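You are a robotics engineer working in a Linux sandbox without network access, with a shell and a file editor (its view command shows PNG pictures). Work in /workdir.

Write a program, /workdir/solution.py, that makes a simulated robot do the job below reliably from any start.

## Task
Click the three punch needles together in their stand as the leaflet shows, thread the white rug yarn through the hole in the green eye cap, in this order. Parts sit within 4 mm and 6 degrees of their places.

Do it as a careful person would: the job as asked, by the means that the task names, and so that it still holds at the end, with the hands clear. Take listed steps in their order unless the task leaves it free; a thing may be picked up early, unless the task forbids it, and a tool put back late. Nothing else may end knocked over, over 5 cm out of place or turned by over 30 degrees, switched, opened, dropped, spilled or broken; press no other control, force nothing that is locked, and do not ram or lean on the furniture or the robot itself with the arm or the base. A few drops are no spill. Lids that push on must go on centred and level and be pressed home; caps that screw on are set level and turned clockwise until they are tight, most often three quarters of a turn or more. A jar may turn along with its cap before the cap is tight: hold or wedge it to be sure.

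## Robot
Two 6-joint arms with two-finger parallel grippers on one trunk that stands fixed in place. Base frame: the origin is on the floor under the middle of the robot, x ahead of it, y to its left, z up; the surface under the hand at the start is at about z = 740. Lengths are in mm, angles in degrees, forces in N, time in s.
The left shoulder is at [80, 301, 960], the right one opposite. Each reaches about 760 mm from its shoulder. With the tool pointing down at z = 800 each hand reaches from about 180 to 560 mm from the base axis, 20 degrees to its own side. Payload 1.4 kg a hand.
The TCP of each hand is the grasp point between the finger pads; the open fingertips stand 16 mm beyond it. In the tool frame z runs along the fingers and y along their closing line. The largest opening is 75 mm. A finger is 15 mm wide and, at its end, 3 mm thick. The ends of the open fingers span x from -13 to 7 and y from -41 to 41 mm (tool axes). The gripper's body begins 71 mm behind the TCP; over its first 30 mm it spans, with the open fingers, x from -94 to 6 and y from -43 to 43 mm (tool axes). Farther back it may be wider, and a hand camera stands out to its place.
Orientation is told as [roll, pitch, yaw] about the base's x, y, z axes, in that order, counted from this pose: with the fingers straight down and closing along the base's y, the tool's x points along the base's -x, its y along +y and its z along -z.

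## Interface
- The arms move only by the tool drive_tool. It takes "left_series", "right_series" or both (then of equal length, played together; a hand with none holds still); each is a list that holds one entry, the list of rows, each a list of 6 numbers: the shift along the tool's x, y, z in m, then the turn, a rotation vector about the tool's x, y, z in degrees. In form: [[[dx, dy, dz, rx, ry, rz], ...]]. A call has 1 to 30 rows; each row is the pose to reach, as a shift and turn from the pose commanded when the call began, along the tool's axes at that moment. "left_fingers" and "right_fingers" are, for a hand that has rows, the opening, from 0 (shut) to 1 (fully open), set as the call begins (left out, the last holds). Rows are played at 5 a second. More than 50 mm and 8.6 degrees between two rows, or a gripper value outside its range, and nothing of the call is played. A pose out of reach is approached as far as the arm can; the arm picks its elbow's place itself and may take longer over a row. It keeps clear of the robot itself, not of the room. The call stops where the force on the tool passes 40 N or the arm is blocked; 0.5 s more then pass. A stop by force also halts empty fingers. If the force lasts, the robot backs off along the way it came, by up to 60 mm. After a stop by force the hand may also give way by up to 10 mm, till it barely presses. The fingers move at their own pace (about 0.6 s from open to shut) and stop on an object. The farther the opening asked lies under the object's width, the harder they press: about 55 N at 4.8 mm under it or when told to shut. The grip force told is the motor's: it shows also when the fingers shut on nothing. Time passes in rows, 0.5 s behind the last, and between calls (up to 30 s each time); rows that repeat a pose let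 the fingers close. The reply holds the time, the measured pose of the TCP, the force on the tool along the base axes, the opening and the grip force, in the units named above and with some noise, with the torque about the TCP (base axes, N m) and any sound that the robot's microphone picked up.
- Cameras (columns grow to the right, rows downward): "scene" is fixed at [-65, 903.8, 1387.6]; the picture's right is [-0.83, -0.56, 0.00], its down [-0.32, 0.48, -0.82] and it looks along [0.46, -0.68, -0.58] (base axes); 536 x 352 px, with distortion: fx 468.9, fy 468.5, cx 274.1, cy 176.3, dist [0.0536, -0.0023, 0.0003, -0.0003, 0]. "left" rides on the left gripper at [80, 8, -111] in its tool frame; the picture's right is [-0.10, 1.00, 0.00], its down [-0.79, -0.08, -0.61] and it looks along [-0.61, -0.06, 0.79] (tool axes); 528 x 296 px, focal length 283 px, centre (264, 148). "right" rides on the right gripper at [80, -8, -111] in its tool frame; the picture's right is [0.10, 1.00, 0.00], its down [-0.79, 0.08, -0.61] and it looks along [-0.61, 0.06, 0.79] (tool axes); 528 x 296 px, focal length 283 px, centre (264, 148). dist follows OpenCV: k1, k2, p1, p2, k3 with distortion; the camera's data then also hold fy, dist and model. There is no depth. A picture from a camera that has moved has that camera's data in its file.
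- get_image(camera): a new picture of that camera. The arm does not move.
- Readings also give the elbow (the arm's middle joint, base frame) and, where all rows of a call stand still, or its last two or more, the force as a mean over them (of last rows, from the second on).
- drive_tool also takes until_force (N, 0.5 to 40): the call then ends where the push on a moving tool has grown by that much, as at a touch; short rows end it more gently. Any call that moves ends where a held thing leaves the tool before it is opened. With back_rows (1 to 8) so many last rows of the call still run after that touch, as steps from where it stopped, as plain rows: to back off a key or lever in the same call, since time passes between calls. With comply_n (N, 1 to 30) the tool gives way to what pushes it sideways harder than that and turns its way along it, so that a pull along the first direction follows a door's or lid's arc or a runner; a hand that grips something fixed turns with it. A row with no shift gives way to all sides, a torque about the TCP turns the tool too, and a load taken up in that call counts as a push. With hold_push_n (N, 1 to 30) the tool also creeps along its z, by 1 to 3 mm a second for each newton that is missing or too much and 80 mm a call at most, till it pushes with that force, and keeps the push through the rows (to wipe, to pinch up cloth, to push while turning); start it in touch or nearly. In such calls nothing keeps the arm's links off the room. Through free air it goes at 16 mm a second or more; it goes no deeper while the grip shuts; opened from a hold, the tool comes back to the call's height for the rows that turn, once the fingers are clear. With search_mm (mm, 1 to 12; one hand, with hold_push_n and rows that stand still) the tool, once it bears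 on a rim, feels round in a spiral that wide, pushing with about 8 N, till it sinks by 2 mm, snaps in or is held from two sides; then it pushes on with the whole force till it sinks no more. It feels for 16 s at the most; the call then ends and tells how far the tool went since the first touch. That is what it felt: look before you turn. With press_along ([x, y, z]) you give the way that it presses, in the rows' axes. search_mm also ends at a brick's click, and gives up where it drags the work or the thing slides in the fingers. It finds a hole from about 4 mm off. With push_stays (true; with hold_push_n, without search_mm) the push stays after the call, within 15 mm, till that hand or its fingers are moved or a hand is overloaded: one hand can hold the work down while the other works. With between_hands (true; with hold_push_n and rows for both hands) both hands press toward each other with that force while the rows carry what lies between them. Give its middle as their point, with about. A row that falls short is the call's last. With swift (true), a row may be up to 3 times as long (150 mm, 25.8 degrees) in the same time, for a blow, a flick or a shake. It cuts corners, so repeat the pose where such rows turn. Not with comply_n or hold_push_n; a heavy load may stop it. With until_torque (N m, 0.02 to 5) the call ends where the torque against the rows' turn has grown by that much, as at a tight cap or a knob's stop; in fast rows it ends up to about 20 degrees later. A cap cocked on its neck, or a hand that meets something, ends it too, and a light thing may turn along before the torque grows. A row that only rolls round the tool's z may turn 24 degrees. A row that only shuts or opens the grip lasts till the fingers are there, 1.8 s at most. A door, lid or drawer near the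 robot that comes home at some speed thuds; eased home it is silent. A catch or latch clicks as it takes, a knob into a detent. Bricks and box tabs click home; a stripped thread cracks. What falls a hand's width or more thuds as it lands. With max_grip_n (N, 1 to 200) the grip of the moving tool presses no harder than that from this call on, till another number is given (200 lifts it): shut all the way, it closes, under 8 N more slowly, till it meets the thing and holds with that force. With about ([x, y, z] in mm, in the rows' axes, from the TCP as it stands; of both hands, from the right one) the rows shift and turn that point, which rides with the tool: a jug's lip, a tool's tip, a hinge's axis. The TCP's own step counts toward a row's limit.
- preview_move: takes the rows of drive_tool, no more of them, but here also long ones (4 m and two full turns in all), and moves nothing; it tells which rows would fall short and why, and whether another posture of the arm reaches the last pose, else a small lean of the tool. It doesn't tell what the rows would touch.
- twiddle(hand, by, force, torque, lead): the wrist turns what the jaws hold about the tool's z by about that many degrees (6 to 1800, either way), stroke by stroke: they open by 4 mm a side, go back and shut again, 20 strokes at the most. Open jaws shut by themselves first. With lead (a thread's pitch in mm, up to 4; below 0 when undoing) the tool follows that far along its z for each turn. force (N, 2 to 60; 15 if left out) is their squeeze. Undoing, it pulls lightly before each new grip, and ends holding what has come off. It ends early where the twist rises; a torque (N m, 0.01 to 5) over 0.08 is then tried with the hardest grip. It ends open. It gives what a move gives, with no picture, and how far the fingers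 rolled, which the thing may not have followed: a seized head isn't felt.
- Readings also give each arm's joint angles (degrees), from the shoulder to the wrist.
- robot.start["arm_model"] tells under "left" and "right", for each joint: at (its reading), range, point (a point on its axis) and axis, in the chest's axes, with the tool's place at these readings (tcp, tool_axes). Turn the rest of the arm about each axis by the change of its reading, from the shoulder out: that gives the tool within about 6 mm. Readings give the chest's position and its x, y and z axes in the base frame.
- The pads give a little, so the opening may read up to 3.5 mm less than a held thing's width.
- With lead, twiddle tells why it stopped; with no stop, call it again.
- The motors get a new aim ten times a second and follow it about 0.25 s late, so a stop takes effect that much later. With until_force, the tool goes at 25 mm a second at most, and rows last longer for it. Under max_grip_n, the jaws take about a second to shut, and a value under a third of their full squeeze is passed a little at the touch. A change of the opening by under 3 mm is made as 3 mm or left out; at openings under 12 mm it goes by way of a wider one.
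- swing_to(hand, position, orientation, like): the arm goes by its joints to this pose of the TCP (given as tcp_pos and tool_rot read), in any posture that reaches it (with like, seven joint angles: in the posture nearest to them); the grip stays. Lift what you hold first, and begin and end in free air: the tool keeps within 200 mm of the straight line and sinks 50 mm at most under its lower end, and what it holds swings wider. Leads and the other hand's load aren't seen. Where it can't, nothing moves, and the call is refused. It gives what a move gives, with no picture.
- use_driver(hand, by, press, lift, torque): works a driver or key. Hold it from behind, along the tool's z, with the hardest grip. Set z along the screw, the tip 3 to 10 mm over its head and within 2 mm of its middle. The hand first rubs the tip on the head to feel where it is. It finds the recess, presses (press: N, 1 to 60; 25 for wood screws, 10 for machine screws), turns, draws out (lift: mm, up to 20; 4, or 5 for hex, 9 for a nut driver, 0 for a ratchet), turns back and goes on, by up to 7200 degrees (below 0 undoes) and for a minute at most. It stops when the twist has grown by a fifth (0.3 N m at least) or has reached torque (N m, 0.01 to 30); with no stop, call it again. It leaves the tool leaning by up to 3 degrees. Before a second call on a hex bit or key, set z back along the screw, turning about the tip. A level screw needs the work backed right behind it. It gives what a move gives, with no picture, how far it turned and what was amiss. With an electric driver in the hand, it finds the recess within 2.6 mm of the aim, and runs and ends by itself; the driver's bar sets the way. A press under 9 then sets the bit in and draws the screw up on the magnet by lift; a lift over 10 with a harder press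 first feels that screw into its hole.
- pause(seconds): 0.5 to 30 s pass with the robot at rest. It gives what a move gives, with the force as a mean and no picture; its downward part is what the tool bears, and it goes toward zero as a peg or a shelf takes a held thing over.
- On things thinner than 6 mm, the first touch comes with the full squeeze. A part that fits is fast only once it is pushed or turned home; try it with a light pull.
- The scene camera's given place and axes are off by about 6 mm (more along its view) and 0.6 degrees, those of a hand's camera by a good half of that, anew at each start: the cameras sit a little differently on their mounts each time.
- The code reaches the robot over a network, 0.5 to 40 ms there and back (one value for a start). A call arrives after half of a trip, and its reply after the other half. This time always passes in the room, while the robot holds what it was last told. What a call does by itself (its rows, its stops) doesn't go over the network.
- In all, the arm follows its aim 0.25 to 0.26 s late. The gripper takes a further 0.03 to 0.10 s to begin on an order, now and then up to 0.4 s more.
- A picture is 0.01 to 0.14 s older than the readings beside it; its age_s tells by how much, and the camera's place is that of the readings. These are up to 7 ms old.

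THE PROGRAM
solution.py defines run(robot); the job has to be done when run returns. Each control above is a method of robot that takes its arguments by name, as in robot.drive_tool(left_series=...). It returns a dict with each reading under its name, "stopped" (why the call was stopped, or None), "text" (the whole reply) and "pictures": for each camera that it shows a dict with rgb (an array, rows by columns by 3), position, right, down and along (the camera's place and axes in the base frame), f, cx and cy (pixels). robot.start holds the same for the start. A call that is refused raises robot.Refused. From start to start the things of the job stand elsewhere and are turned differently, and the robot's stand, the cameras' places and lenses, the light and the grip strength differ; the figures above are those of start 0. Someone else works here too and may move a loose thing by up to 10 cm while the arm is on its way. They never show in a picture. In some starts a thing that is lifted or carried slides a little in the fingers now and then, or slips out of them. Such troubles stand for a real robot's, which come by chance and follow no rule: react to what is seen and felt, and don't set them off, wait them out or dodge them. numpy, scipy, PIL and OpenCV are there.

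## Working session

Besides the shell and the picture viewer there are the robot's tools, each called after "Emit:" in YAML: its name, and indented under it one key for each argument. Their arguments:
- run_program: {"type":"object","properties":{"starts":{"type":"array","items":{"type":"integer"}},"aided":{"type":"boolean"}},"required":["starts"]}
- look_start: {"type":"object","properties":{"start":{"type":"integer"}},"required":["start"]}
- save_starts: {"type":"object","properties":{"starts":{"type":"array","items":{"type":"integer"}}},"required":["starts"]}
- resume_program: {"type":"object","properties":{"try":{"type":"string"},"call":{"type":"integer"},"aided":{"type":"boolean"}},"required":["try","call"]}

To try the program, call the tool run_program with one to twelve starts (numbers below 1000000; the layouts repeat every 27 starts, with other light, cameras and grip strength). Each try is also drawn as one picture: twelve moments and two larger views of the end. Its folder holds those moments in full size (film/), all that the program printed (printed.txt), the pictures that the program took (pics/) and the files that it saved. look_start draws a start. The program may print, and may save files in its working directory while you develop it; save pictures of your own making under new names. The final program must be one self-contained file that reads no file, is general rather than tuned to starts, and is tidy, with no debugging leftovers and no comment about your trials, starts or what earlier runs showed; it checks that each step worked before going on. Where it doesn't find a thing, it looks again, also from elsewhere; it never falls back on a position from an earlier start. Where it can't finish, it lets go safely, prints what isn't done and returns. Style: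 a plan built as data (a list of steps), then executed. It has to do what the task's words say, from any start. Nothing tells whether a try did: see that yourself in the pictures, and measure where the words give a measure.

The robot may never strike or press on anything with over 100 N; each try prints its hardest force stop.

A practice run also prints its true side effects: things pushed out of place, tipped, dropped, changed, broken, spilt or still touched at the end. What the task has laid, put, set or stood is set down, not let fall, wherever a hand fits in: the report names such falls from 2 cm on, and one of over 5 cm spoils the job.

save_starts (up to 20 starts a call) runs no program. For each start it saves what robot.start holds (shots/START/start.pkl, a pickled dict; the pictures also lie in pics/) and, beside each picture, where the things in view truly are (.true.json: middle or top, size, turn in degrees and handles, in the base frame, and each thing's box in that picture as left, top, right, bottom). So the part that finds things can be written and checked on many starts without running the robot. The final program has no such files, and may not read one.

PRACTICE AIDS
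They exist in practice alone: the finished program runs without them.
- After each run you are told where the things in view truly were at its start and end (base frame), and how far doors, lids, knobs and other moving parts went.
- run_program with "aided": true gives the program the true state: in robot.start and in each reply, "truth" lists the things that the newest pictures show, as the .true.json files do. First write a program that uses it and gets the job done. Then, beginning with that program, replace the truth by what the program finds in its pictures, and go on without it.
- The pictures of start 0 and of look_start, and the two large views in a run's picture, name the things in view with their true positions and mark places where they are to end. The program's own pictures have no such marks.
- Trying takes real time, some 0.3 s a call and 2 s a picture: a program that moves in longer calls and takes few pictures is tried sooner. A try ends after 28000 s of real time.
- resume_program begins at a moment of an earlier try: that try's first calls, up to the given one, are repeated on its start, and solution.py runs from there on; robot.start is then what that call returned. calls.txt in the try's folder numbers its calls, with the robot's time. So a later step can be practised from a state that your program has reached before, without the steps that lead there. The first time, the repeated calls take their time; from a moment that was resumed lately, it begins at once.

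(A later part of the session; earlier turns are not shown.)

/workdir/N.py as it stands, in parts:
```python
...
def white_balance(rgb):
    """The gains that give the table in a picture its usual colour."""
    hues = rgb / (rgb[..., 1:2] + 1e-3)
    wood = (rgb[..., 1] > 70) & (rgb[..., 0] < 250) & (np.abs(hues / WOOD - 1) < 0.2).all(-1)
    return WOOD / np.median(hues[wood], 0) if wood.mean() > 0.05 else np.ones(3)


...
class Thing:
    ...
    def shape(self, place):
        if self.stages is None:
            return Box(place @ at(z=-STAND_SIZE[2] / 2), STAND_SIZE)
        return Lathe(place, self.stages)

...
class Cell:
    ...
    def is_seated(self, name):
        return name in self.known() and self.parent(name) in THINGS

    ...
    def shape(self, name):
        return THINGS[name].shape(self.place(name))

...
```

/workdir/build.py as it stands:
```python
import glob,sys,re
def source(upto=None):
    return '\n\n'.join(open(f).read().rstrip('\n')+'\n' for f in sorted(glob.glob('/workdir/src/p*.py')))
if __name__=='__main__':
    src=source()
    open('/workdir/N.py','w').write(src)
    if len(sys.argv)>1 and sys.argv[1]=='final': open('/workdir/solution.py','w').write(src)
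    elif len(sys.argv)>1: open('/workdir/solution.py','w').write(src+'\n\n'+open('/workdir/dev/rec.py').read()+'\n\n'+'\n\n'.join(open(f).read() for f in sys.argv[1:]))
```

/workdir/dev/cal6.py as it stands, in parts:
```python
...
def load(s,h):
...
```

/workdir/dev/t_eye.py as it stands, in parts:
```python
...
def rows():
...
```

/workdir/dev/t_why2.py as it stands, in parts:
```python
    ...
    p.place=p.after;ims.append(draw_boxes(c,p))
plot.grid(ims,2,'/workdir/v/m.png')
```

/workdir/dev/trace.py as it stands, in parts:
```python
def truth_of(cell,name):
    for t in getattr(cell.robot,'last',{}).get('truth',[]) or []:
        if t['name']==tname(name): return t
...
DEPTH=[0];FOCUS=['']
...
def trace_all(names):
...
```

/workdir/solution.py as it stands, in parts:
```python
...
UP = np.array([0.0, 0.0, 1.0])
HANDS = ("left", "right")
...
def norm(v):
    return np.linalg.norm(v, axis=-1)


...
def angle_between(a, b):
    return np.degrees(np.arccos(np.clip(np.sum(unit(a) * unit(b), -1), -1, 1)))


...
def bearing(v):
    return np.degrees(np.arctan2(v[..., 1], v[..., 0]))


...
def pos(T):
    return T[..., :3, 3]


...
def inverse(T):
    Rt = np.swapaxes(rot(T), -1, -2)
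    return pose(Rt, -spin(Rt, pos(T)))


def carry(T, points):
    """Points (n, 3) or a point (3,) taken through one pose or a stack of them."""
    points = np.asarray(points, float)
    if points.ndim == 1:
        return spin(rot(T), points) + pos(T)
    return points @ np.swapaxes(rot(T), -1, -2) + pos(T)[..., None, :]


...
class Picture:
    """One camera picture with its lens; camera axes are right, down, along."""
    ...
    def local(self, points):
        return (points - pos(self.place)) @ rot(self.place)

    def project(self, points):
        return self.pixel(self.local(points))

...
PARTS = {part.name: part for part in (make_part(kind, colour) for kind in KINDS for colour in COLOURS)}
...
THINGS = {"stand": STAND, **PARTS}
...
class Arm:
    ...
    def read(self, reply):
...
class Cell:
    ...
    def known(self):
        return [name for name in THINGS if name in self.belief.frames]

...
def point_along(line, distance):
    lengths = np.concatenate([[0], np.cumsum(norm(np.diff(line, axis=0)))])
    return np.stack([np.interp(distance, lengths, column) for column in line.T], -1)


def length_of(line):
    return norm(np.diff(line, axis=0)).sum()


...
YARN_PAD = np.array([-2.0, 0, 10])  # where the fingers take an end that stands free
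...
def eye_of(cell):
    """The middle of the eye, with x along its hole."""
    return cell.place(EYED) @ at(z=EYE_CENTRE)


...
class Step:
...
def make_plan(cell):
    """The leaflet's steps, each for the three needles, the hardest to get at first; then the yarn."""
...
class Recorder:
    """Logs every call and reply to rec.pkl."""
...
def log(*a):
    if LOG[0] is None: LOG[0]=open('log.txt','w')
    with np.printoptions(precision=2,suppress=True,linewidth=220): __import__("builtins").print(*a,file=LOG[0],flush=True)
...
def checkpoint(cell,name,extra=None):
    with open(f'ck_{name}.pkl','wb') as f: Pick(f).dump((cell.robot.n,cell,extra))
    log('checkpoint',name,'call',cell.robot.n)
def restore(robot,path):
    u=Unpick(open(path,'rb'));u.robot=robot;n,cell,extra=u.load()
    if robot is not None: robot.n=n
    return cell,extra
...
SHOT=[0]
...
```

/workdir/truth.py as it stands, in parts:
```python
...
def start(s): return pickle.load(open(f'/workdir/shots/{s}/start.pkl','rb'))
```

```bash
cd /workdir; cat src/pc*
```

```text
# ---------------------------------------------------------------- taking the yarn off the table

YARN_OUT, YARN_OPENING = 38.0, 14.0  # how much of its end stands out before the fingers, and their opening round it
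SQUARE, ASKEW = np.array([10, 13, 12]), np.array([40, 32, 18])  # limits to the angles of a pinch: for threading, for moving the yarn


def frame_toward(way):
    """The attitude of a tool that points down with its x along a direction."""
    return frame_along(way)[..., [2, 0, 1]] * [1, -1, -1]


def offering(attitudes, point, spot):
    """Tool poses that bring a point of the tool to a spot."""
    return pose(attitudes, spot - spin(attitudes, point))


def pinching(spots, ways, angles=np.zeros(3)):
    """Tool poses with the fingertips on the table at spots and with x along directions, but for some angles."""
    attitudes = frame_toward(ways) @ about(2, angles[..., 0]) @ about(1, angles[..., 1]) @ about(0, angles[..., 2])
    rise, bank = attitudes[..., 2, :1], attitudes[..., 2, 1:2]
    toward_low_corner = np.clip(20 * rise, -5, 5)
    lift = 0.5 + 7 * np.abs(rise) - toward_low_corner * rise + (YARN_OPENING / 2 + 3) * np.abs(bank)
    return offering(attitudes, FINGER_TIP.mean(0) - toward_low_corner * [1, 0, 0], spots * [1, 1, 0] + (TABLE + lift) * UP)


def yarn_root(pitch):
    """In the tool frame, where pinched yarn leaves the fingers, with x along it and z up from the table."""
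    return inverse(pinching(np.zeros(3), heading(0), np.array([0, pitch, 0]))) @ at(8, 0, YARN_LEVEL)


STRAIGHT_END = carry(yarn_root(0), np.arange(0, YARN_OUT, YARN_STEP)[:, None] * [1, 0, 0])


@dataclass
class Pinch:
    """A way to pinch the yarn off the table."""
    hand: str
    out: float  # how far from its end
    side: int  # the end then stands out on this side of the tool's x
    angles: np.ndarray  # the tool's turn from the yarn's direction, its pitch and its roll
    score: float


def pinch_at(line, out, side, angles):
    front, back = point_along(line, [out, out + 14])
    return pinching((front + back) / 2, side * (front - back), angles)


def pinch_ease(cell, hand, tools):
    return np.minimum(ease(cell, hand, from_above(shifted(tools, 3.5 * UP)), YARN_OPENING, cell.shapes()) / 0.6, 1)


def plan_pinch(cell, hand, out, side, limits):
    """The best way for a hand to pinch the yarn at a place, as squarely as its reach allows."""
    angles = cell.rng.uniform(-1, 1, (300, 3)) * limits * np.minimum(np.linspace(0, 2, 300), 1)[:, None]
    scores = pinch_ease(cell, hand, pinch_at(cell.yarn, out, side, angles)) / (1 + norm(angles / [40, 16, 16]) ** 2)
    return Pinch(hand, out, side, angles[scores.argmax()], scores.max())


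def held_end(cell, pictures, flat=False):
    """The yarn from the fingers to its tip, in the tool frame; flat says that it lies as it did on the table."""
    tool = cell.arms[cell.yarn_hand].tool
    root = tool @ yarn_root(cell.pinch.angles[1])
    seen = agreement(cell, pictures, carry(root, [15, 0, 0]))

    def value(points):
        return seen(points) - flat * ((points - pos(root)) @ rot(root)[:, 2] / 5) ** 2

    starts, off = patch(pos(root), rot(root)[:, 0], 3)
    return carry(inverse(tool), trace_yarn(value, starts, 0.15 * off**2, rot(root)[:, 0], 45, 1.8 * YARN_OUT))


def pinch_yarn(cell, pinch):
    """Pinch the yarn off the table; tells whether it has come along."""
    hand, arm, tips = pinch.hand, cell.arms[pinch.hand], FINGER_TIP.mean(0)

    def target(height):
        return shifted(pinch_at(cell.yarn, pinch.out, pinch.side, pinch.angles), height * UP)

    cell.park(OTHER[hand])
    arm.set_fingers(YARN_OPENING)
    cell.go(hand, arm.joints_for(target(35)))
    cell.yarn = realign(cell.look(hand), cell.yarn, pinch.out)
    arm.slide(target(7))
    arm.settle(target(6), tips, 1.2)
    arm.hold_still(3)
    free = arm.force[2]
    for height in (3, 1, -0.5, -2, -3.5, -5, -6.5, -8, -10):
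        arm.creep(target(height), tips, rows=3)
        arm.hold_still(3)
        if height < 0 and arm.force[2] > max(4.5, free + 2):
            break
    arm.set_fingers(0)
    arm.hold_still(2)
    cell.yarn_hand, cell.pinch, cell.held = hand, pinch, STRAIGHT_END
    arm.slide(target(HOVER))
    first = cell.look(hand)
    arm.slide(max((arm.tool @ at(0, side, -10) for side in (-15, 15)),
                  key=lambda tool: np.nan_to_num(cell.room(hand, arm.joints_for(tool), cell.obstacles(hand)), nan=-99)))
    second = cell.look(hand)
    first.place = second.place  # only what has come along with the hand shows alike in both
    cell.held = held_end(cell, [first, second], True)
    if length_of(cell.held) < 7:
        arm.slide(target(8))
        arm.bumps.append(arm.tool)
        cell.yarn_hand = None
        let_go(cell, hand, YARN_OPENING)
    return cell.yarn_hand is not None


def lay_yarn(cell):
    """Lay the held yarn down where its end can be taken for the eye."""
    hand, skein = cell.yarn_hand, pos(cell.furniture["skein"][0].place)
    arm, spots = cell.arms[hand], free_spots(cell, 4000, 55)
    ways = heading(bearing(spots - skein) + cell.rng.uniform(-75, 75, len(spots)))
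    places = pinching(spots, cell.pinch.side * ways, cell.pinch.angles * [0, 1, 0])
    feeds = {other: plan_feed(cell, other, STRAIGHT_END)[0] for other in HANDS}
    scores = np.max([both(pinch_ease(cell, other, pinching(spots, ways)), feeds[other]) for other in HANDS], 0) + 0.02
    for drawn in (0, -50):
        scores = np.minimum(scores, pinch_ease(cell, hand, shifted(places, drawn * ways)))
    scores /= 1 + (norm(spots - skein) / 450) ** 6 + norm(spots - pos(arm.tool)) / 1000
    if not scores.any():
        raise Trouble("there is no place to lay the yarn")
    place, way = places[scores.argmax()], ways[scores.argmax()]
    cell.go(hand, arm.joints_for(shifted(place, HOVER * UP - 50 * way)), 20.0)
    arm.slide(shifted(place, 8 * UP - 50 * way), shifted(place, 4 * UP))
    cell.yarn_hand, cell.yarn = None, spots[scores.argmax()] * [1, 1, 0] + YARN_LEVEL * UP + np.arange(YARN_OUT + 7, -40, -4)[:, None] * way
    let_go(cell, hand, YARN_OPENING)


def fit_to_feed(held):
    return 0.6 * YARN_OUT < length_of(held) < 1.6 * YARN_OUT and norm(held[-1] - held[0]) > 0.75 * length_of(held)


def take_yarn(cell):
    """Take the yarn near its end with a hand that can bring it to the eye, if need be by way of a better place."""
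    if cell.yarn_hand or cell.threaded is not None:
        return
    feeds = {hand: plan_feed(cell, hand, STRAIGHT_END)[0] for hand in HANDS}
    for relays_left in (3, 2, 1, 0):
        find_yarn(cell)
        pinch = max((plan_pinch(cell, hand, YARN_OUT, 1, SQUARE) for hand in HANDS), key=lambda way: both(way.score, feeds[way.hand]))
        direct = both(pinch.score, feeds[pinch.hand]) > (min(EASY_ENOUGH, 0.6 * max(feeds.values())) if relays_left else 0)
        if not direct:
            outs = [YARN_OUT] + [out for out in (70, 110, 160, 220) if out + 20 < length_of(cell.yarn)]
            pinch = max((plan_pinch(cell, *way, ASKEW) for way in itertools.product(HANDS, outs, (1, -1))),
                        key=lambda way: min(way.score, 0.6) / (way.out + 30))
        if pinch.score <= 0:
            break
        if pinch_yarn(cell, pinch):
            if direct and fit_to_feed(cell.held):
                return
            lay_yarn(cell)
    raise Trouble("the end of the yarn cannot be taken")


# ---------------------------------------------------------------- threading the eye

YARN_PAD = np.array([-2.0, 0, 10])  # where the fingers take an end that stands free
STAND_OFF = 20.0  # the held end is looked at so far before the eye
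ENOUGH_THROUGH, WANTED_THROUGH = 42.0, 64.0


def eye_of(cell):
    """The middle of the eye, with x along its hole."""
    return cell.place(EYED) @ at(z=EYE_CENTRE)


def eye_shapes(cell):
    return [cell.shape(EYED), Box(eye_of(cell), np.array([2.0, 2 * EYE_RADIUS + 2, 2 * EYE_RADIUS + 2]))]


def scatter_about(rng, frames, limits, count):
    """Random attitudes, turned from frames about their z, y and x in turn by at most the limits."""
    z, y, x = (rng.uniform(-1, 1, (count, 3)) * limits).T
    return frames @ about(2, z) @ about(1, y) @ about(0, x)


def slant_of(attitudes, held, way):
    """How far the tip of a held end and the whole of it point off a direction."""
    tip, whole = (angle_between(spin(attitudes, held[-1] - held[k]), way) for k in (-5, 0))
    return np.hypot(0.8 * tip, 0.6 * whole)


def plan_feed(cell, hand, held):
    """The score, direction and attitude of the best way to push an end, held as given, into the eye.

    Yarn that comes from the side of its skein turns the needle least.
    """
    eye, offers = eye_of(cell), [(0, None, None)]
    from_skein = unit((pos(eye) - pos(cell.furniture["skein"][0].place)) * [1, 1, 0])
    for way in (rot(eye)[:, 0], -rot(eye)[:, 0]):
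        attitudes = scatter_about(cell.rng, frame_toward(way), (45, 40, 125), 6000)
        attitudes = attitudes[slant_of(attitudes, held, way) < 35]
        inside = offering(attitudes, held[2], pos(eye))
        stations = np.array([offering(attitudes, held[-1], pos(eye) - STAND_OFF * way), inside, inside @ at(-4, 0, -30)])
        scores = ease(cell, hand, stations, 3.0, cell.shapes([EYED]), eye_shapes(cell)) * (0.65 + 0.35 * way @ from_skein)
        scores *= np.minimum(1 - attitudes[:, 2, 2] / 1.3, 1) / (1 + (slant_of(attitudes, held, way) / 20) ** 2)
        offers += [(scores[k], way, attitudes[k]) for k in np.argsort(-scores)[:1]]
    return max(offers, key=lambda offer: offer[0])


def feed_yarn(cell):
    """Push the held end into the eye as far as the fingers can go, and leave it there."""
    if cell.threaded is not None:
        return
    hand = cell.yarn_hand
    arm, watcher, way, attitude = cell.arms[hand], OTHER[hand], None, None

    def target(point, before):
        return offering(attitude, point, pos(eye_of(cell)) - before * way)

    def measure(spots):
        inside = target(cell.held[2], 0)
        keep_off, pictures = arm_shapes(hand, arm.joints_for(inside), inside, 0), [cell.look(hand)]
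        for count in (2, 1):
            pictures = watch(cell, carry(arm.tool, spots), way, (watcher,), pictures, count, keep_off)
            if abs(length_of(seen := held_end(cell, pictures)) - length_of(cell.held)) < 7:
                break
        return seen

    for _ in range(5):
        if way is None or slant_of(attitude, cell.held, way) > 35:
            _, way, attitude = plan_feed(cell, hand, cell.held)
            if way is None:
                break
            cell.park(watcher)
            cell.go(hand, arm.joints_for(shifted(target(cell.held[-1], STAND_OFF), 15 * UP)), 20.0)
        cell.look(hand)
        arm.slide(target(cell.held[-1], STAND_OFF))
        held = cell.held = measure(cell.held[[2, len(cell.held) // 2, -1]])
        if not fit_to_feed(held):
            break
        if slant_of(attitude, held, way) > 35:
            continue
        arm.settle(target(held[-1], 4), held[-1], 0.9, LAX)
        for point in (*held[-2:3:-3], held[2]):
            arm.creep(target(point, 0), point, LAX, 5)
        ahead = carry(inverse(pose(frame_toward(way), pos(eye_of(cell)))), carry(arm.tool, measure(held[[4, len(held) // 2, -1]])))
        if ahead[-1, 0] > 0.4 * length_of(held) and norm(ahead - [3, 0, 0]).min() < 5:
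            cell.threaded = way
            return leave_yarn(cell)
        arm.slide(target(held[-1], STAND_OFF), pace=5)
        way = None if read_eye(cell, EYED, (watcher,)) else way
    cell.park(watcher)
    lay_yarn(cell)
    raise Trouble("the yarn does not go into the eye")


def leave_yarn(cell):
    """Let go of the yarn at the eye and back away from it."""
    hand, arm = cell.yarn_hand, cell.arms[cell.yarn_hand]
    arm.set_fingers(8)
    cell.yarn_hand = None
    arm.slide(arm.tool @ at(-3, 0, -27), pace=5)
    back_off(cell, hand)
    cell.park(hand)


def through_eye(cell, pictures):
    """The runs of yarn from the eye to its tip and toward its skein; None unless it passes through the hole."""
    eye = pos(eye_of(cell)) - 1.5 * UP
    value = agreement(cell, pictures, eye)
    starts = 1.5 * np.array([node for node in itertools.product(range(-2, 3), repeat=3) if np.dot(node, node) < 6])
    first = trace_yarn(value, eye + starts, 0.03 * norm(starts) ** 2, cell.threaded, 90, 70)
    if len(first) < 5:
        return None
    runs = [first, trace_yarn(value, first[:1], np.zeros(1), first[0] - first[3], 30, 70)]
    if len(runs[1]) < 5 or norm(runs[0][4] - runs[1][4]) < 13 or norm((runs[0][4] + runs[1][4]) / 2 - eye) > 5:
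        return None
    return sorted(runs, key=lambda run: -unit(run[4] - run[0]) @ cell.threaded - 0.8 * (length_of(run) < 50))


def hanging_end(cell):
    """The end of the yarn behind the eye, once no hand holds it; the arms keep off both runs from then on."""
    way, pictures = cell.threaded, []
    for count, across in ((3, way), (2, np.cross(UP, way)), (3, way)):
        spots = pos(eye_of(cell)) + np.array([[-10], [10], [25]]) * way
        pictures = watch(cell, spots, across, HANDS, pictures, count)
        if runs := through_eye(cell, pictures[-3:]) or len(pictures) > 3 and through_eye(cell, pictures):
            for name, run in zip(("yarn end", "yarn"), runs):
                cell.furniture[name] = [Rod(start, end, 2) for start, end in zip(run[3::4], [*run[7::4], run[-1]])]
            return runs[0]
    if not any(EYED in picture.found for picture in pictures):
        check_place(cell, EYED)
    cell.threaded = None
    cell.furniture.update({"yarn end": [], "yarn": []})
    raise Trouble("the yarn is not in the eye")


def plan_take(cell, hand, far):
    """The score and the tool pose of the best way to pinch an end that has come through the eye."""
    count, rng = 4000, cell.rng
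    spots = rng.integers(3, min(len(far) - 1, 18), count)
    along = unit(far[spots + 1] - far[spots - 2])
    attitudes = scatter_about(rng, scatter_about(rng, frame_toward(along), (0, 0, 100), count), (30, 65, 0), count)
    tools = offering(attitudes @ about(2, rng.choice([0, 180], count)), YARN_PAD, far[spots])
    stations = np.array([tools @ at(z=-30), tools, shifted(tools, 15 * cell.threaded)])
    scores = ease(cell, hand, stations, YARN_OPENING, cell.shapes([EYED, "yarn end"]), eye_shapes(cell))
    scores *= np.minimum(1, (len(far) - 1 - spots) * YARN_STEP / 7) * (1 - np.abs(np.sum(attitudes[..., 1] * along, -1)))
    return scores.max(), tools[scores.argmax()]


def plan_pull(cell, hand, wanted):
    """The end pose of the best way for a pinching hand to draw the yarn on by a length, along the hole if it can."""
    count, rng, tool, eye = 2500, cell.rng, cell.arms[hand].tool, pos(eye_of(cell))
    aside, slope, share = rng.uniform(-70, 70, count), rng.uniform(-0.8, 0.2, count), rng.uniform(0.2, 1, count)
    pad, bend = carry(tool, YARN_PAD), rng.normal(size=(count, 3)) * 20
    ends = eye + (norm(pad - eye) + share * wanted)[:, None] * unit(heading(bearing(cell.threaded) + aside) + slope[:, None] * UP)
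    stations = [offering(turn(f * bend) @ rot(tool), YARN_PAD, pad + f * (ends - pad)) for f in (0.3, 0.6, 1)]
    scores = ease(cell, hand, np.array([*stations, stations[-1] @ at(z=-25)]), 6.0, cell.shapes([EYED, "yarn", "yarn end"]), eye_shapes(cell))
    scores *= share**2 / (1 + (aside / 40) ** 2 + (slope + 0.3) ** 2 + (norm(bend) / 100) ** 2)
    if not scores.any():
        raise Trouble("there is no room to draw the yarn on")
    return stations[-1][scores.argmax()]


def draw_yarn(cell):
    """Take the end behind the eye and draw it on until it hangs there by itself."""
    for _ in range(4):
        far = hanging_end(cell)
        if length_of(far) > ENOUGH_THROUGH:
            return
        (score, tool), hand = max(((plan_take(cell, hand, far), hand) for hand in HANDS), key=lambda offer: offer[0][0])
        if score <= 0:
            square_eye(cell, EYED)
            continue
        arm, grasp = cell.arms[hand], inverse(eye_of(cell)) @ tool
        cell.park(OTHER[hand])
        arm.set_fingers(YARN_OPENING)
        cell.go(hand, arm.joints_for(tool @ at(z=-30)))
        for short in (10, 0):
            cell.look(hand)
            arm.slide(eye_of(cell) @ grasp @ at(z=-short), pace=5)
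        arm.settle(eye_of(cell) @ grasp, YARN_PAD, 1.2, LAX)
        arm.set_fingers(0)
        cell.yarn_hand = hand
        arm.slide(plan_pull(cell, hand, WANTED_THROUGH - length_of(far)), pace=4)
        leave_yarn(cell)
    raise Trouble("the yarn cannot be drawn far enough through the eye")


def check_yarn(cell):
    """See that the yarn still hangs in the eye."""
    if length_of(hanging_end(cell)) < 0.75 * ENOUGH_THROUGH:
        raise Trouble("the yarn has slid back")
```

```bash
cd /workdir; sed -n '690,696p' runs/035_start26/calls.txt | cut -c1-200; head -3 runs/035_start26/calls.txt | cut -c1-200; cat dev/looks.py | head -40; grep -n "def white_balance" -A12 src/p3*; du -sh runs; df -h /workdir | tail -1
```

```text
690 1097.6 s drive_tool
691 1097.6 s get_image
692 1099.3 s drive_tool
693 1099.3 s get_image
694 1108.0 s drive_tool
695 1109.7 s drive_tool
696 1115.0 s drive_tool
1 3.1 s drive_tool
2 4.3 s drive_tool
3 9.2 s drive_tool
from load import *
import N
class Un(pickle.Unpickler):
    def persistent_load(self,k): return None if k=='robot' else getattr(N,k[6:])
class FakeArm: pass
def looks(d):
    f=open(f'/workdir/runs/{d}/looks.pkl','rb')
    while True:
        try: k,n,B,p,furn,gaps,T=Un(f).load()
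        except EOFError: return
        for h in HANDS:
            if (h,'stretch') not in B.slots: B.renew((h,'stretch'),*ARM_ERRORS['stretch'][::-1])
        cell=Cell.__new__(Cell);cell.belief=B;cell.furniture=furn;cell.arms={};cell.rng=np.random.default_rng(0)
        for h in HANDS:
            a=FakeArm();a.q=p.postures[h];a.gap=gaps[h];a.tool=B.tool(h,a.q);cell.arms[h]=a
        p.rgb=p.rgb.astype(np.float32);p.after=p.place;cell.situate(p)
        yield k,n,cell,p,{t['name']:t for t in T or []}
def crop(p,point,half=22,scale=5,pts=None,col=(0,255,255)):
    u=np.round(p.project(point)).astype(int);im=cv2.copyMakeBorder(p.rgb.clip(0,255).astype(np.uint8)[...,::-1],200,200,200,200,0)
    im=cv2.resize(im[u[1]+200-half:u[1]+200+half,u[0]+200-half:u[0]+200+half],None,fx=scale,fy=scale,interpolation=cv2.INTER_CUBIC)
    if pts is not None:
        for v in p.project(pts): cv2.circle(im,tuple(int(x) for x in np.round((v-u+half+.5)*scale-.5)),1,col,-1)
    return im
100:def white_balance(rgb):
101-    """The gains that give the table in a picture its usual colour."""
102-    hues = rgb / (rgb[..., 1:2] + 1e-3)
103-    wood = (rgb[..., 1] > 70) & (rgb[..., 0] < 250) & (np.abs(hues / WOOD - 1) < 0.2).all(-1)
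104-    return WOOD / np.median(hues[wood], 0) if wood.mean() > 0.05 else np.ones(3)
105-
106-
107-def behind(planes, points):
108-    """Whether the lines from the origin to the points pass through a convex body."""
109-    rate = points @ planes[:, :3].T
110-    limit = -planes[:, 3] / np.where(np.abs(rate) < 1e-9, 1e-9, rate)
111-    return np.where(rate < 0, limit, 0).max(-1) < np.minimum(np.where(rate >= 0, limit, 1).min(-1), 1)
112-
7.9G	runs
/dev/vda        252G   11G   71G  14% /
```

```bash
cd /workdir; cat > dev/full.py <<'EOF'
def show_line(cell,pics,lines,tag,centre):
    ims=[]
    for p in pics:
        u=np.round(np.clip(p.project(centre),0,p.size)).astype(int);h=int(np.clip(55*p.f[0]/norm(p.local(centre)),30,130));s=270/(2*h)
        im=cv2.copyMakeBorder(p.rgb.clip(0,255).astype(np.uint8)[...,::-1],300,300,300,300,0)
        im=cv2.resize(im[u[1]+300-h:u[1]+300+h,u[0]+300-h:u[0]+300+h],(270,270),interpolation=cv2.INTER_CUBIC)
        for P,c in zip(lines,((0,0,255),(255,0,0))):
            for v in p.project(P[::2]): cv2.circle(im,tuple(int(x) for x in np.round(np.clip((v-u+h+.5)*s-.5,-999,999))),1,c,-1)
        ims.append(im)
    SHOT[0]+=1;cv2.imwrite(f'y{SHOT[0]:03d}_{tag}.jpg',np.hstack(ims))
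CELL=[None]
def yarn_truth(cell):
    t=truth_of(cell,'white rug yarn');c=truth_of(cell,'green cap')
    return '' if not(t and c) else f"capyaw {c['yaw']:.0f} tip {np.round(np.array(t['corners'][2])-c['centre'])}" if 'corners' in t else ''
def instrument():
    g=globals()
    trace_all([n for n in ['survey','locate','confirm_part','note_parts','read_eye','close_on','pick','lay_down','seat','check_place','make_handy','set_in_place','click','plan_press','square_eye','eye_error','find_yarn','pinch_yarn','lay_yarn','take_yarn','feed_yarn','draw_yarn','leave_yarn','hanging_end','recover','put_aside','find_stand','check_yarn','check_support','shove_block','make_room'] if n in g])
    def after(name,fn):
        old=g[name]
        def new(*a,**k):
            r=old(*a,**k);fn(r,*a);return r
        g[name]=new
    ind=lambda *a:log('  '*DEPTH[0],*a)
    def held(r,cell,pics,*a):
        L=carry(cell.arms[cell.yarn_hand].tool,r);show_line(cell,pics,[L],'held',L[len(L)//2])
        ind(f'held {SHOT[0]} {length_of(r):.0f}mm',r[[0,len(r)//2,-1]].round(1).tolist(),'in eye frame',carry(inverse(eye_of(cell)),L[[0,-1]]).round(1).tolist(),yarn_truth(cell))
    after('held_end',held)
    def through(r,cell,pics):
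        show_line(cell,pics,r or [],'through',pos(eye_of(cell)))
        ind(f'through {SHOT[0]}',r and [(round(length_of(x)),carry(inverse(eye_of(cell)),x[-1]).round().tolist()) for x in r],yarn_truth(cell))
    after('through_eye',through)
    after('plan_feed',lambda r,cell,hand,held:ind('feed',hand,round(r[0],2),None if r[1] is None else ('out' if r[1]@eye_of(cell)[:3,0]>0 else 'in',round(angle_between(r[2][:,2],-UP)))))
    after('plan_take',lambda r,cell,hand,far:ind('take',hand,round(r[0],2),carry(inverse(eye_of(cell))@r[1],YARN_PAD).round()))
    after('plan_pull',lambda r,cell,hand,w:ind('pull',hand,round(w),carry(inverse(eye_of(cell))@r,YARN_PAD).round()))
    after('plan_pinch',lambda r,*a:r.score>0 and ind('pinch',r.hand,r.out,r.side,r.angles.round(),round(r.score,2)))
    after('eye_error',lambda r,cell,n:ind('eye error',round(r,1)))
    after('best_direct',lambda r,*a:ind('direct',r.hand,r.pitch,r.roll,round(r.score,2)))
    after('find_yarn',lambda r,cell:ind('yarn end',cell.yarn[0].round(),'dir',round(bearing(cell.yarn[0]-point_along(cell.yarn,40))),'len',round(length_of(cell.yarn))))
    cal=g['calibrate']
    def calibrate(cell,pics):
        keep=[dict(p.__dict__,rgb=p.rgb.astype(np.uint8),maps={}) for p in pics];pickle.dump(keep,open('survey.pkl','wb'));del keep
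        cal(cell,pics);log('known',len(cell.known()),'missing',set(THINGS)-set(cell.known()),'furniture',list(cell.furniture),np.round(getattr(cell,'fits',0),2),'yarn',None if cell.yarn is None else (cell.yarn[0].round(),round(length_of(cell.yarn))))
    g['calibrate']=calibrate
    def stepped(fn):
        def call(cell,*a):
            checkpoint(cell,f'{cell.robot.n:04d}',[(s.words,s.done,s.failures) for s in PLANNED[0]]);return fn(cell,*a)
        return call
    for n in ('make_handy','set_in_place','click','square_eye','take_yarn','feed_yarn','draw_yarn','check_yarn'): g[n]=stepped(g[n])
    ex=g['execute']
    def execute(cell,plan): PLANNED[0]=plan;CELL[0]=cell;return ex(cell,plan)
    g['execute']=execute
PLANNED=[[]];real_run=run
def print(*a):
    if not a[0].startswith('Not done'): log('PRINT',*a)
def resume_point(robot):
    import glob
    best=[]
    for d in RESUMES:
        times={int(l.split()[0]):float(l.split()[1]) for l in open(f'/workdir/runs/{d}/calls.txt') if l[0].isdigit()}
        best+=[(abs(times.get(int(f[-8:-4]),-99)-robot.start['time']),f) for f in glob.glob(f'/workdir/runs/{d}/ck_*.pkl')]
    log('resume',min(best));return min(best)[1]
def run(robot):
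    import builtins
    robot=Recorder(robot);instrument();t=time.process_time();robot.last=robot.start
    try:
        if robot.start['time']>1:
            path=resume_point(robot);cell,done=restore(robot,path)
            old=not hasattr(cell,'clicked')
            if old:
                first=pickle.load(open(path[:path.rindex('/')]+'/rec.pkl','rb'))[2]['pictures']
                cell.__dict__.update(held=None,threaded=None,pinch=None,yarn_hand=None,clicked={n for n in PARTS if cell.is_seated(n)},gains={h:white_balance(Picture(first[h],h).rgb) for h in HANDS})
            plan=[Step("look the table over",survey,done=True)]+make_plan(cell)
            if old:
                for s in plan: s.done=s.subject!='yarn' and s.action is not finish
            else:
                for s,(w,d,f) in zip(plan,done): s.done=d and w==s.words
            FIX(cell,plan);execute(cell,plan)
        else: real_run(robot)
    except Exception: log(traceback.format_exc());builtins.print(traceback.format_exc()[-300:])
    left=[s.words for s in PLANNED[0] if not s.done]
    msg=f'END calls {robot.n} cpu {time.process_time()-t:.0f} fails {sum(s.failures for s in PLANNED[0])} left {len(left)} {left[:1]}';log(msg);builtins.print(msg)
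RESUMES=['035_start26','035_start20','035_start8','035_start16']
def FIX(cell,plan): pass
EOF
python3 build.py dev/trace.py dev/full.py && python3 -m pyflakes solution.py 2>/dev/null | head; python3 -c "import ast;ast.parse(open('solution.py').read())"; ls runs/035_start26/ck_* | tail -5
```

```text
runs/035_start26/ck_1274.pkl
runs/035_start26/ck_1647.pkl
runs/035_start26/ck_1777.pkl
runs/035_start26/ck_1780.pkl
runs/035_start26/ck_1909.pkl
```

Emit:
resume_program:
  try: "035_start26"
  call: 693
  aided: true

```text
start 26: the program ran to its end; ended at 3298 s after 1074 calls; force stops 0; side effects: none; picture: runs/037_start26/film.png
truly, at the start (base frame, mm): needle stand middle [373.0, 335.0, 763.0], turned 83.0 degrees; red needle point middle [576.0, 456.0, 748.0], turned -105.0 degrees; blue needle point middle [329.0, 559.0, 748.0], turned 39.0 degrees; green needle point middle [289.0, 546.0, 748.0], turned 75.0 degrees; red needle handle middle [384.0, 17.0, 753.0], turned 28.0 degrees; red eye cap middle [478.0, 337.0, 753.0], turned 45.0 degrees; blue needle handle middle [299.0, 187.0, 753.0], turned 175.0 degrees; blue eye cap middle [388.0, 506.0, 753.0], turned 92.0 degrees; green needle handle middle [549.0, 170.0, 753.0], turned -78.0 degrees; green eye cap middle [503.0, 255.0, 753.0], turned -55.0 degrees; white rug yarn middle [649.0, 24.0, 742.0]; handle rest middle [495.0, 49.0, 750.0], turned -94.0 degrees; point block middle [498.0, 481.0, 760.0], turned -108.0 degrees
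truly, at the end (base frame, mm): needle stand middle [373.0, 335.0, 763.0], turned 83.0 degrees; red needle point middle [357.0, 261.0, 784.0], turned -51.0 degrees; blue needle point middle [365.0, 335.0, 782.0], turned 99.0 degrees; green needle point middle [375.0, 410.0, 781.0], turned 65.0 degrees; red needle handle middle [357.0, 261.0, 845.0], turned -138.0 degrees; red eye cap middle [357.0, 261.0, 896.0], turned 85.0 degrees; blue needle handle middle [365.0, 335.0, 845.0], turned 110.0 degrees; blue eye cap middle [365.0, 335.0, 896.0], turned 82.0 degrees; green needle handle middle [375.0, 410.0, 845.0], turned 130.0 degrees; green eye cap middle [375.0, 410.0, 896.0], turned 85.0 degrees; white rug yarn middle [520.0, 295.0, 778.0]; point block middle [498.0, 481.0, 760.0], turned -108.0 degrees
END calls 1767 cpu 174 fails 6 left 0 []
```

```bash
cd /workdir; ls -d runs/03[67]*; grep -v "^ *fingers\|checkpoint\|look [0-9]\|^ *pinch\|^ *feed " runs/037_start26/log.txt | cut -c1-210
```

```text
runs/037_start26
resume (0.0, '/workdir/runs/035_start26/ck_0693.pkl')
>take_yarn [call 693]
  >find_yarn [call 693]
   yarn end [528. -59. 742.] dir -118 len 711
  >pinch_yarn [call 698]
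     held 5 54mm [[3.9, 1.0, 15.9], [24.5, 16.2, 18.6], [1.2, 24.2, 16.7]] in eye frame [[-399.0, -210.2, -103.5], [-396.1, -233.3, -101.4]] capyaw 84 tip [ 162. -449. -127.]
  >lay_yarn [call 725]
  >find_yarn [call 730]
   yarn end [423. -54. 742.] dir -60 len 565
  >pinch_yarn [call 751]
     held 16 20mm [[6.7, -0.0, 14.0], [14.8, -5.8, 13.3], [24.4, -7.7, 14.2]] in eye frame [[-425.9, -103.0, -96.6], [-444.7, -107.0, -96.4]] capyaw 84 tip [  51. -434.  -92.]
  >lay_yarn [call 773]
  >find_yarn [call 777]
   yarn end [414. -32. 742.] dir -55 len 500
  >pinch_yarn [call 797]
     held 27 36mm [[6.8, -0.0, 14.0], [23.9, -3.8, 13.9], [41.5, -3.9, 13.9]] in eye frame [[-409.8, -89.3, -99.4], [-444.8, -88.5, -99.3]] capyaw 84 tip [  42. -383. -106.]
>feed_yarn [call 821]
   held 32 32mm [[6.8, 0.0, 13.0], [14.1, -5.0, 26.0], [22.2, -3.0, 39.1]] in eye frame [[-53.5, -8.8, 1.8], [-39.3, -4.2, -24.8]] capyaw 84 tip [ -6. -34. -29.]
   held 37 0mm [[6.8, -0.0, 14.0], [6.8, -0.0, 14.0], [6.8, -0.0, 14.0]] in eye frame [[-44.3, -7.5, 13.5], [-44.3, -7.5, 13.5]] capyaw 84 tip [-10. -10.  -3.]
   held 39 0mm [[6.8, -0.0, 14.0], [6.8, -0.0, 14.0], [6.8, -0.0, 14.0]] in eye frame [[-44.3, -7.5, 13.5], [-44.3, -7.5, 13.5]] capyaw 84 tip [-10. -10.  -3.]
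  >lay_yarn [call 846]
  TROUBLE the yarn does not go into the eye
PRINT Could not push the yarn into the green eye: the yarn does not go into the eye
>recover [call 851]
>take_yarn [call 855]
  >find_yarn [call 855]
    TROUBLE the end of the yarn is not to be found
  TROUBLE the end of the yarn is not to be found
PRINT Could not take the end of the yarn: the end of the yarn is not to be found
>recover [call 1026]
>take_yarn [call 1028]
  >find_yarn [call 1028]
   yarn end [521. 250. 742.] dir 144 len 332
  >pinch_yarn [call 1051]
     held 120 38mm [[8.5, -0.0, 13.7], [27.5, -5.3, 11.8], [43.7, -11.8, 9.3]] in eye frame [[-168.3, -187.4, -108.0], [-146.3, -157.2, -107.6]] capyaw 84 tip [  76. -184. -155.]
>feed_yarn [call 1072]
   held 125 10mm [[8.4, -0.7, 13.0], [11.1, -4.2, 16.6], [10.6, -5.1, 20.5]] in eye frame [[57.9, 0.2, 5.3], [55.7, -8.0, 2.5]] capyaw 84 tip [ -6.  62. -22.]
   held 127 46mm [[8.5, -0.0, 13.7], [18.3, -20.4, 17.7], [27.3, -38.4, 14.0]] in eye frame [[58.2, 0.1, 4.4], [25.9, -22.8, 20.4]] capyaw 84 tip [ -6.  63. -22.]
   held 132 6mm [[8.6, -0.6, 14.6], [11.4, -2.3, 16.8], [12.5, -3.5, 17.9]] in eye frame [[59.7, -2.4, -15.5], [54.3, -4.1, -17.4]] capyaw 84 tip [ -4.  83. -79.]
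   held 134 6mm [[8.5, -0.8, 13.2], [11.3, -1.6, 15.9], [12.4, -2.1, 17.5]] in eye frame [[59.9, -1.3, -14.7], [55.6, -3.5, -18.1]] capyaw 84 tip [ -4.  83. -82.]
  >lay_yarn [call 1104]
  TROUBLE the yarn does not go into the eye
PRINT Could not push the yarn into the green eye: the yarn does not go into the eye
>recover [call 1108]
>take_yarn [call 1112]
  >find_yarn [call 1112]
   yarn end [550. 231. 742.] dir 96 len 155
  >pinch_yarn [call 1117]
    TROUBLE something is in the way of the left hand
  TROUBLE something is in the way of the left hand
PRINT Could not take the end of the yarn: something is in the way of the left hand
>recover [call 1122]
>take_yarn [call 1124]
  >find_yarn [call 1124]
   yarn end [544. 218. 742.] dir 69 len 240
  >pinch_yarn [call 1254]
     held 193 38mm [[7.6, -0.0, 13.9], [25.1, 9.3, 12.9], [40.3, 18.3, 12.2]] in eye frame [[-214.4, -173.2, -108.2], [-177.3, -168.4, -106.1]] capyaw 84 tip [  93. -153. -155.]
>feed_yarn [call 1276]
   held 198 42mm [[7.6, 0.5, 13.1], [27.0, 5.6, 19.6], [41.8, 5.1, 23.0]] in eye frame [[-56.3, 3.7, 7.0], [-28.4, 3.1, -15.7]] capyaw 84 tip [-18. -53.  16.]
   held 203 68mm [[7.6, 0.8, 12.7], [30.3, 5.4, -10.5], [55.4, 14.3, -31.4]] in eye frame [[49.4, -7.4, 17.8], [0.7, 26.3, 48.0]] capyaw 84 tip [-10.  29.   0.]
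   held 205 0mm [[7.6, -0.0, 13.9], [7.6, -0.0, 13.9], [7.6, -0.0, 13.9]] in eye frame [[49.3, -8.4, 16.9], [49.3, -8.4, 16.9]] capyaw 84 tip [-10.  30.   0.]
  >lay_yarn [call 1303]
  TROUBLE the yarn does not go into the eye
PRINT Could not push the yarn into the green eye: the yarn does not go into the eye
>recover [call 1308]
>take_yarn [call 1311]
  >find_yarn [call 1311]
   yarn end [561. 222. 742.] dir 32 len 695
  >pinch_yarn [call 1450]
     held 263 32mm [[6.8, 2.0, 13.0], [15.0, 15.5, 14.0], [24.0, 28.2, 13.8]] in eye frame [[-196.2, -171.5, -100.5], [-172.3, -191.8, -101.3]] capyaw 84 tip [  87. -138. -155.]
>feed_yarn [call 1473]
   held 268 68mm [[6.8, 1.4, 13.9], [27.6, 21.5, 27.6], [58.4, 24.7, 41.0]] in eye frame [[-51.8, 0.2, -8.6], [2.1, 1.6, -40.8]] capyaw 84 tip [-14. -52.   2.]
   held 270 68mm [[6.8, 2.1, 13.1], [28.4, 20.8, 27.3], [59.3, 25.6, 37.2]] in eye frame [[-51.4, 0.6, -7.8], [2.9, 4.6, -38.4]] capyaw 84 tip [-14. -52.   2.]
  >lay_yarn [call 1487]
  TROUBLE the yarn does not go into the eye
PRINT Could not push the yarn into the green eye: the yarn does not go into the eye
>recover [call 1491]
>take_yarn [call 1494]
  >find_yarn [call 1494]
   yarn end [587. 192. 742.] dir -1 len 694
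  >pinch_yarn [call 1619]
     held 322 36mm [[6.8, -0.0, 14.0], [22.5, 8.3, 13.9], [38.0, 16.5, 13.2]] in eye frame [[-191.1, -194.8, -100.1], [-165.9, -219.6, -99.7]] capyaw 84 tip [  94. -183. -155.]
>feed_yarn [call 1642]
   held 327 56mm [[6.8, 0.1, 11.2], [27.4, 13.8, 22.6], [49.9, 3.1, 19.7]] in eye frame [[-54.8, 8.9, -3.0], [-14.5, 5.7, -20.5]] capyaw 84 tip [-18. -64.   7.]
   held 329 34mm [[6.8, 0.1, 11.2], [21.2, 7.9, 17.2], [33.3, 13.7, 24.7]] in eye frame [[-54.8, 8.9, -3.0], [-27.4, -6.9, -11.1]] capyaw 84 tip [-18. -64.   7.]
   held 334 32mm [[6.8, 0.0, 13.0], [18.5, 6.6, 19.3], [28.0, 14.5, 28.7]] in eye frame [[-50.3, 8.8, 9.1], [-24.8, -1.6, -3.2]] capyaw 84 tip [-15. -66.  13.]
   held 339 36mm [[6.7, -1.4, 14.3], [19.9, 8.0, 20.0], [31.8, 13.5, 31.3]] in eye frame [[-48.6, 9.2, 2.3], [-16.4, 2.0, -4.4]] capyaw 84 tip [-18. -50.  14.]
   held 343 34mm [[6.8, 1.4, 13.7], [21.4, 7.1, 18.6], [32.3, 12.4, 28.1]] in eye frame [[-3.3, -1.3, 0.3], [26.5, -6.4, -8.0]] capyaw 84 tip [-3. -7. 12.]
  >leave_yarn [call 1693]
>draw_yarn [call 1696]
  >hanging_end [call 1696]
     through 347 [(26, [4.0, 13.0, 8.0]), (70, [-10.0, -31.0, -59.0])] capyaw 84 tip [-16.   6.   7.]
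   take left 0.94 [ 5. 13. -1.]
   take right 0.0 [ 5. 13. -1.]
   pull left 38 [49. -5.  0.]
  >leave_yarn [call 1713]
  >hanging_end [call 1716]
     through 353 [(68, [24.0, -5.0, -49.0]), (62, [-12.0, -37.0, -45.0])] capyaw 82 tip [ -3.  24. -39.]
>square_eye red cap [call 1723]
  >eye_error red cap [call 1723]
    >read_eye red cap [call 1723]
    >read_eye red cap [call 1725]
    >read_eye red cap [call 1727]
   eye error 2.0
>square_eye blue cap [call 1729]
  >eye_error blue cap [call 1729]
    >read_eye blue cap [call 1729]
    >read_eye blue cap [call 1731]
    >read_eye blue cap [call 1733]
   eye error -2.0
>square_eye green cap [call 1735]
  >eye_error green cap [call 1735]
    >read_eye green cap [call 1735]
    >read_eye green cap [call 1737]
    >read_eye green cap [call 1739]
   eye error -3.0
  >plan_press green cap [call 1741]
   -> left p0 r30 s0.35
  >close_on green cap left p0 r30 s0.35 w24 o44 d20 k0.0 [call 1741]
  >eye_error green cap [call 1753]
    >read_eye green cap [call 1753]
    >read_eye green cap [call 1756]
    >read_eye green cap [call 1758]
   eye error 1.0
>check_yarn [call 1760]
  >hanging_end [call 1760]
     through 371 [(62, [22.0, 2.0, -48.0]), (70, [-7.0, -39.0, -53.0])] capyaw 85 tip [ -5.  23. -39.]
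END calls 1767 cpu 174 fails 6 left 0 []
```

```bash
cd /workdir; cat > dev/ymont.py <<'EOF'
import sys,glob,cv2,numpy as np
d=sys.argv[1];ks=[int(x) for x in sys.argv[2:]]
ims=[]
for f in sorted(glob.glob(f'/workdir/runs/{d}/y[0-9]*.jpg')):
    k=int(f.split('/')[-1][1:4])
    if ks and k not in ks: continue
    im=cv2.imread(f);cv2.putText(im,str(k),(3,18),0,.6,(0,0,255),2);ims.append(im)
W=max(1620,max(i.shape[1] for i in ims));rows=[];row=[]
for im in ims:
    if sum(i.shape[1]+6 for i in row)+im.shape[1]>W: rows.append(row);row=[]
    row.append(im)
rows.append(row)
out=np.zeros((276*len(rows),W+30,3),np.uint8)
for r,row in enumerate(rows):
    x=0
    for im in row: out[276*r:276*r+270,x:x+im.shape[1]]=im;x+=im.shape[1]+6
cv2.imwrite('/workdir/v/m.png',out)
EOF
python3 dev/ymont.py 037_start26 5 16 27 32 37 39 120 125 127 132
```

```text
(no output)
```

View /workdir/v/m.png

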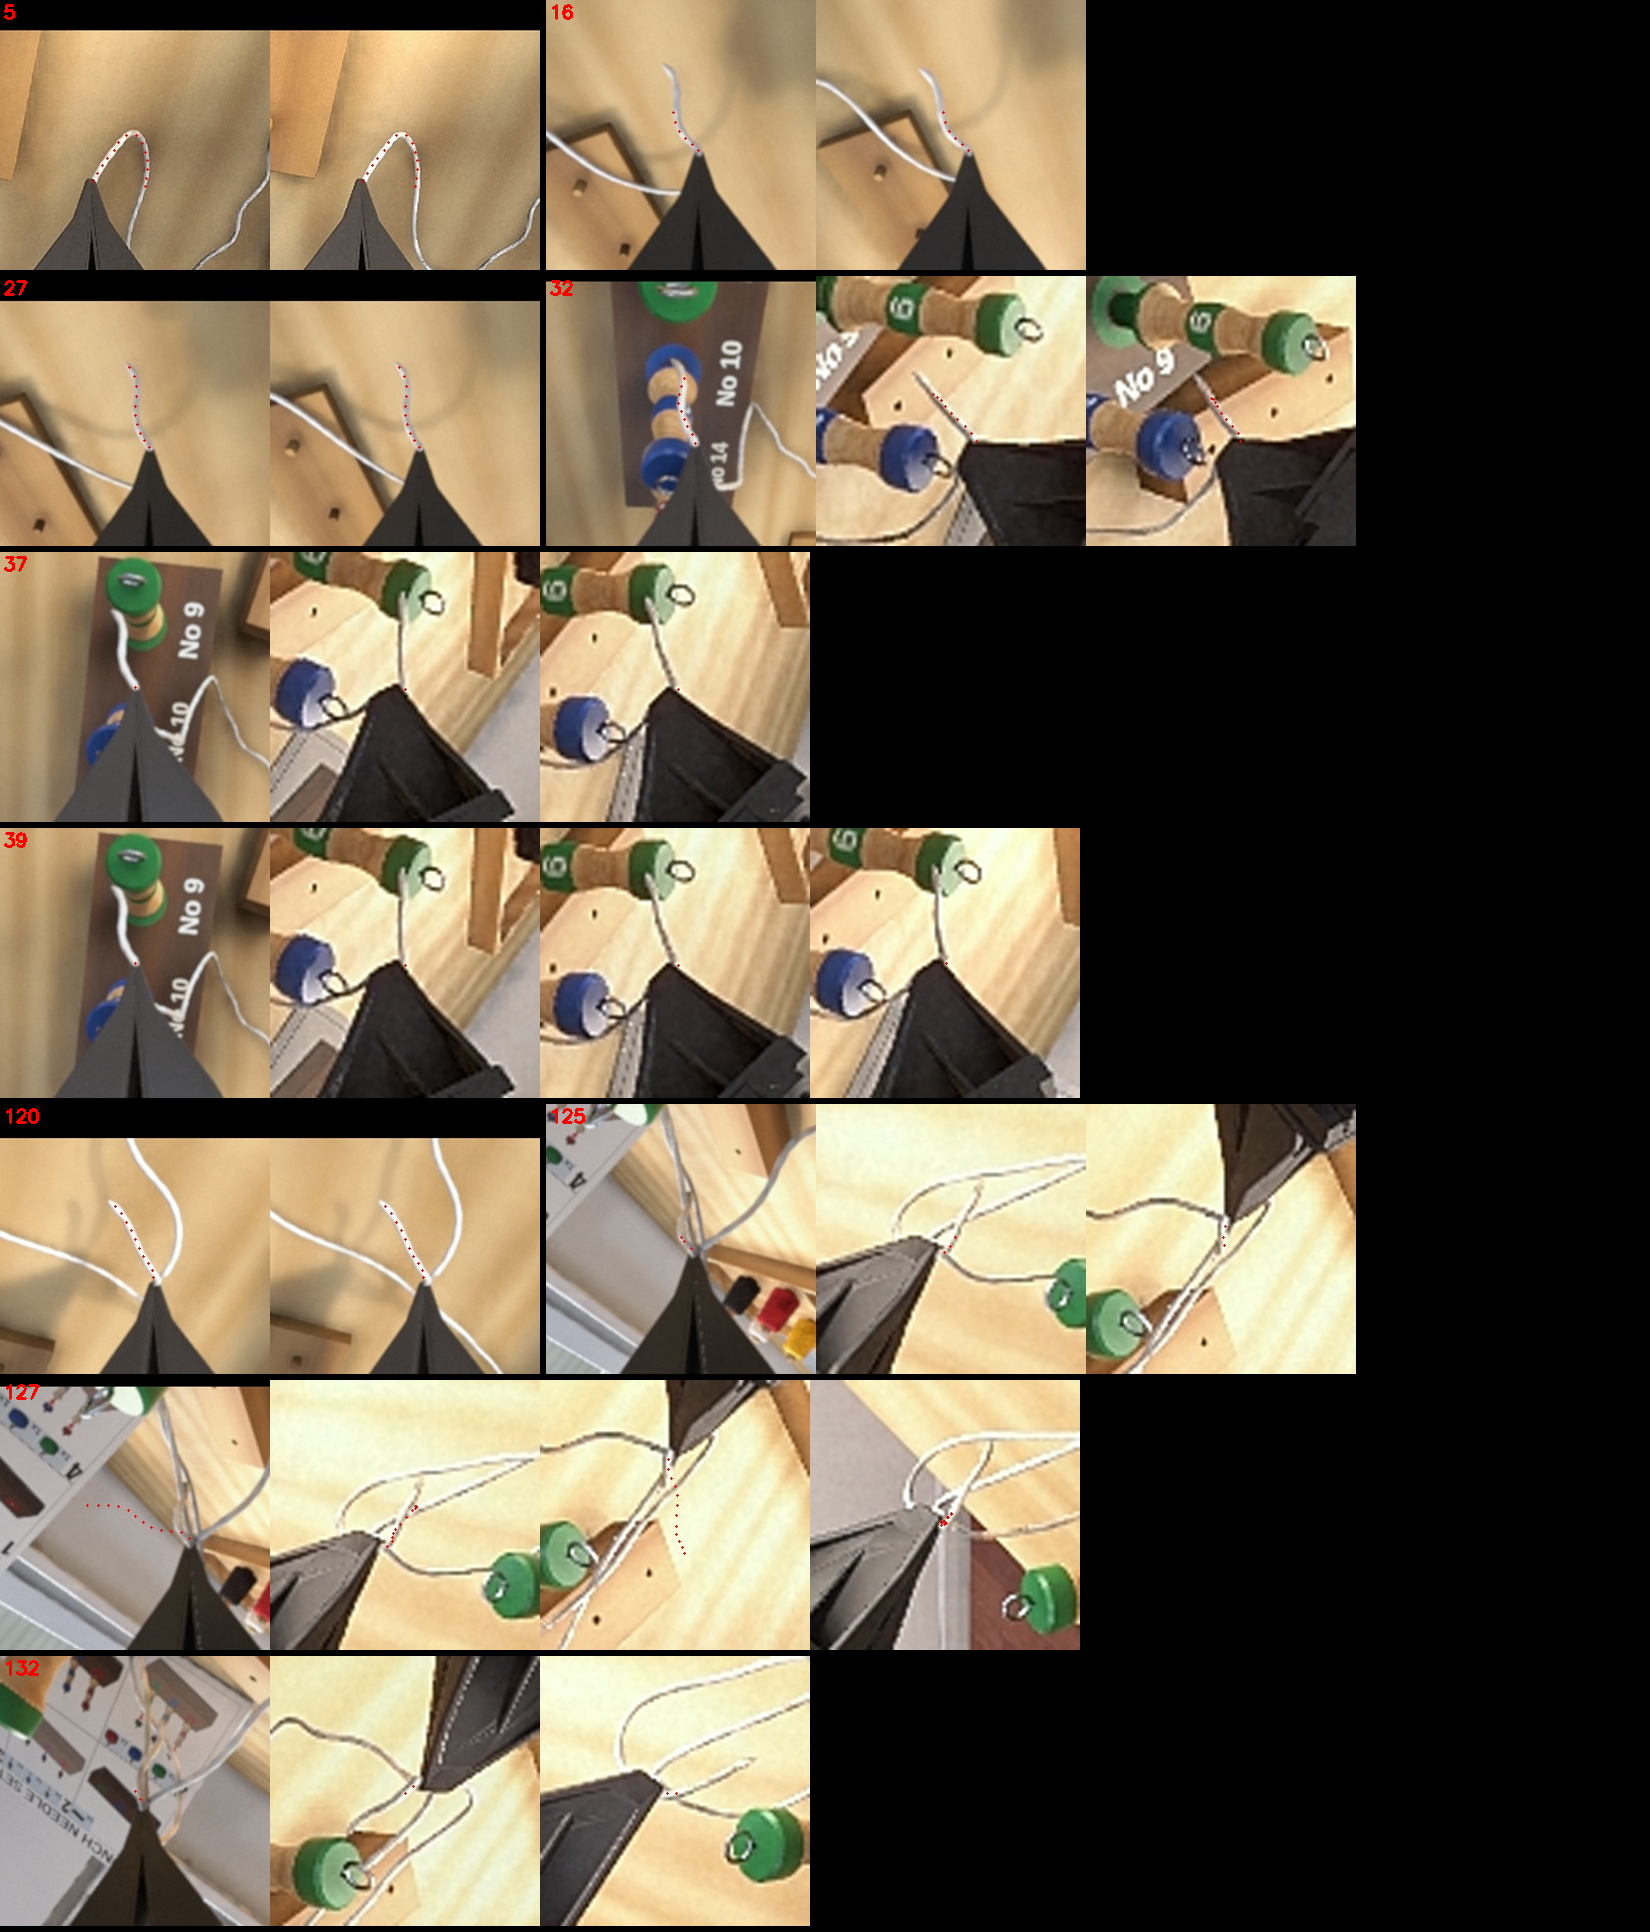

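```bash
cd /workdir; python3 dev/ymont.py 037_start26 193 198 203 205 263 268 322 327 334 339 343 347 353 371
```

```text
(no output)
```

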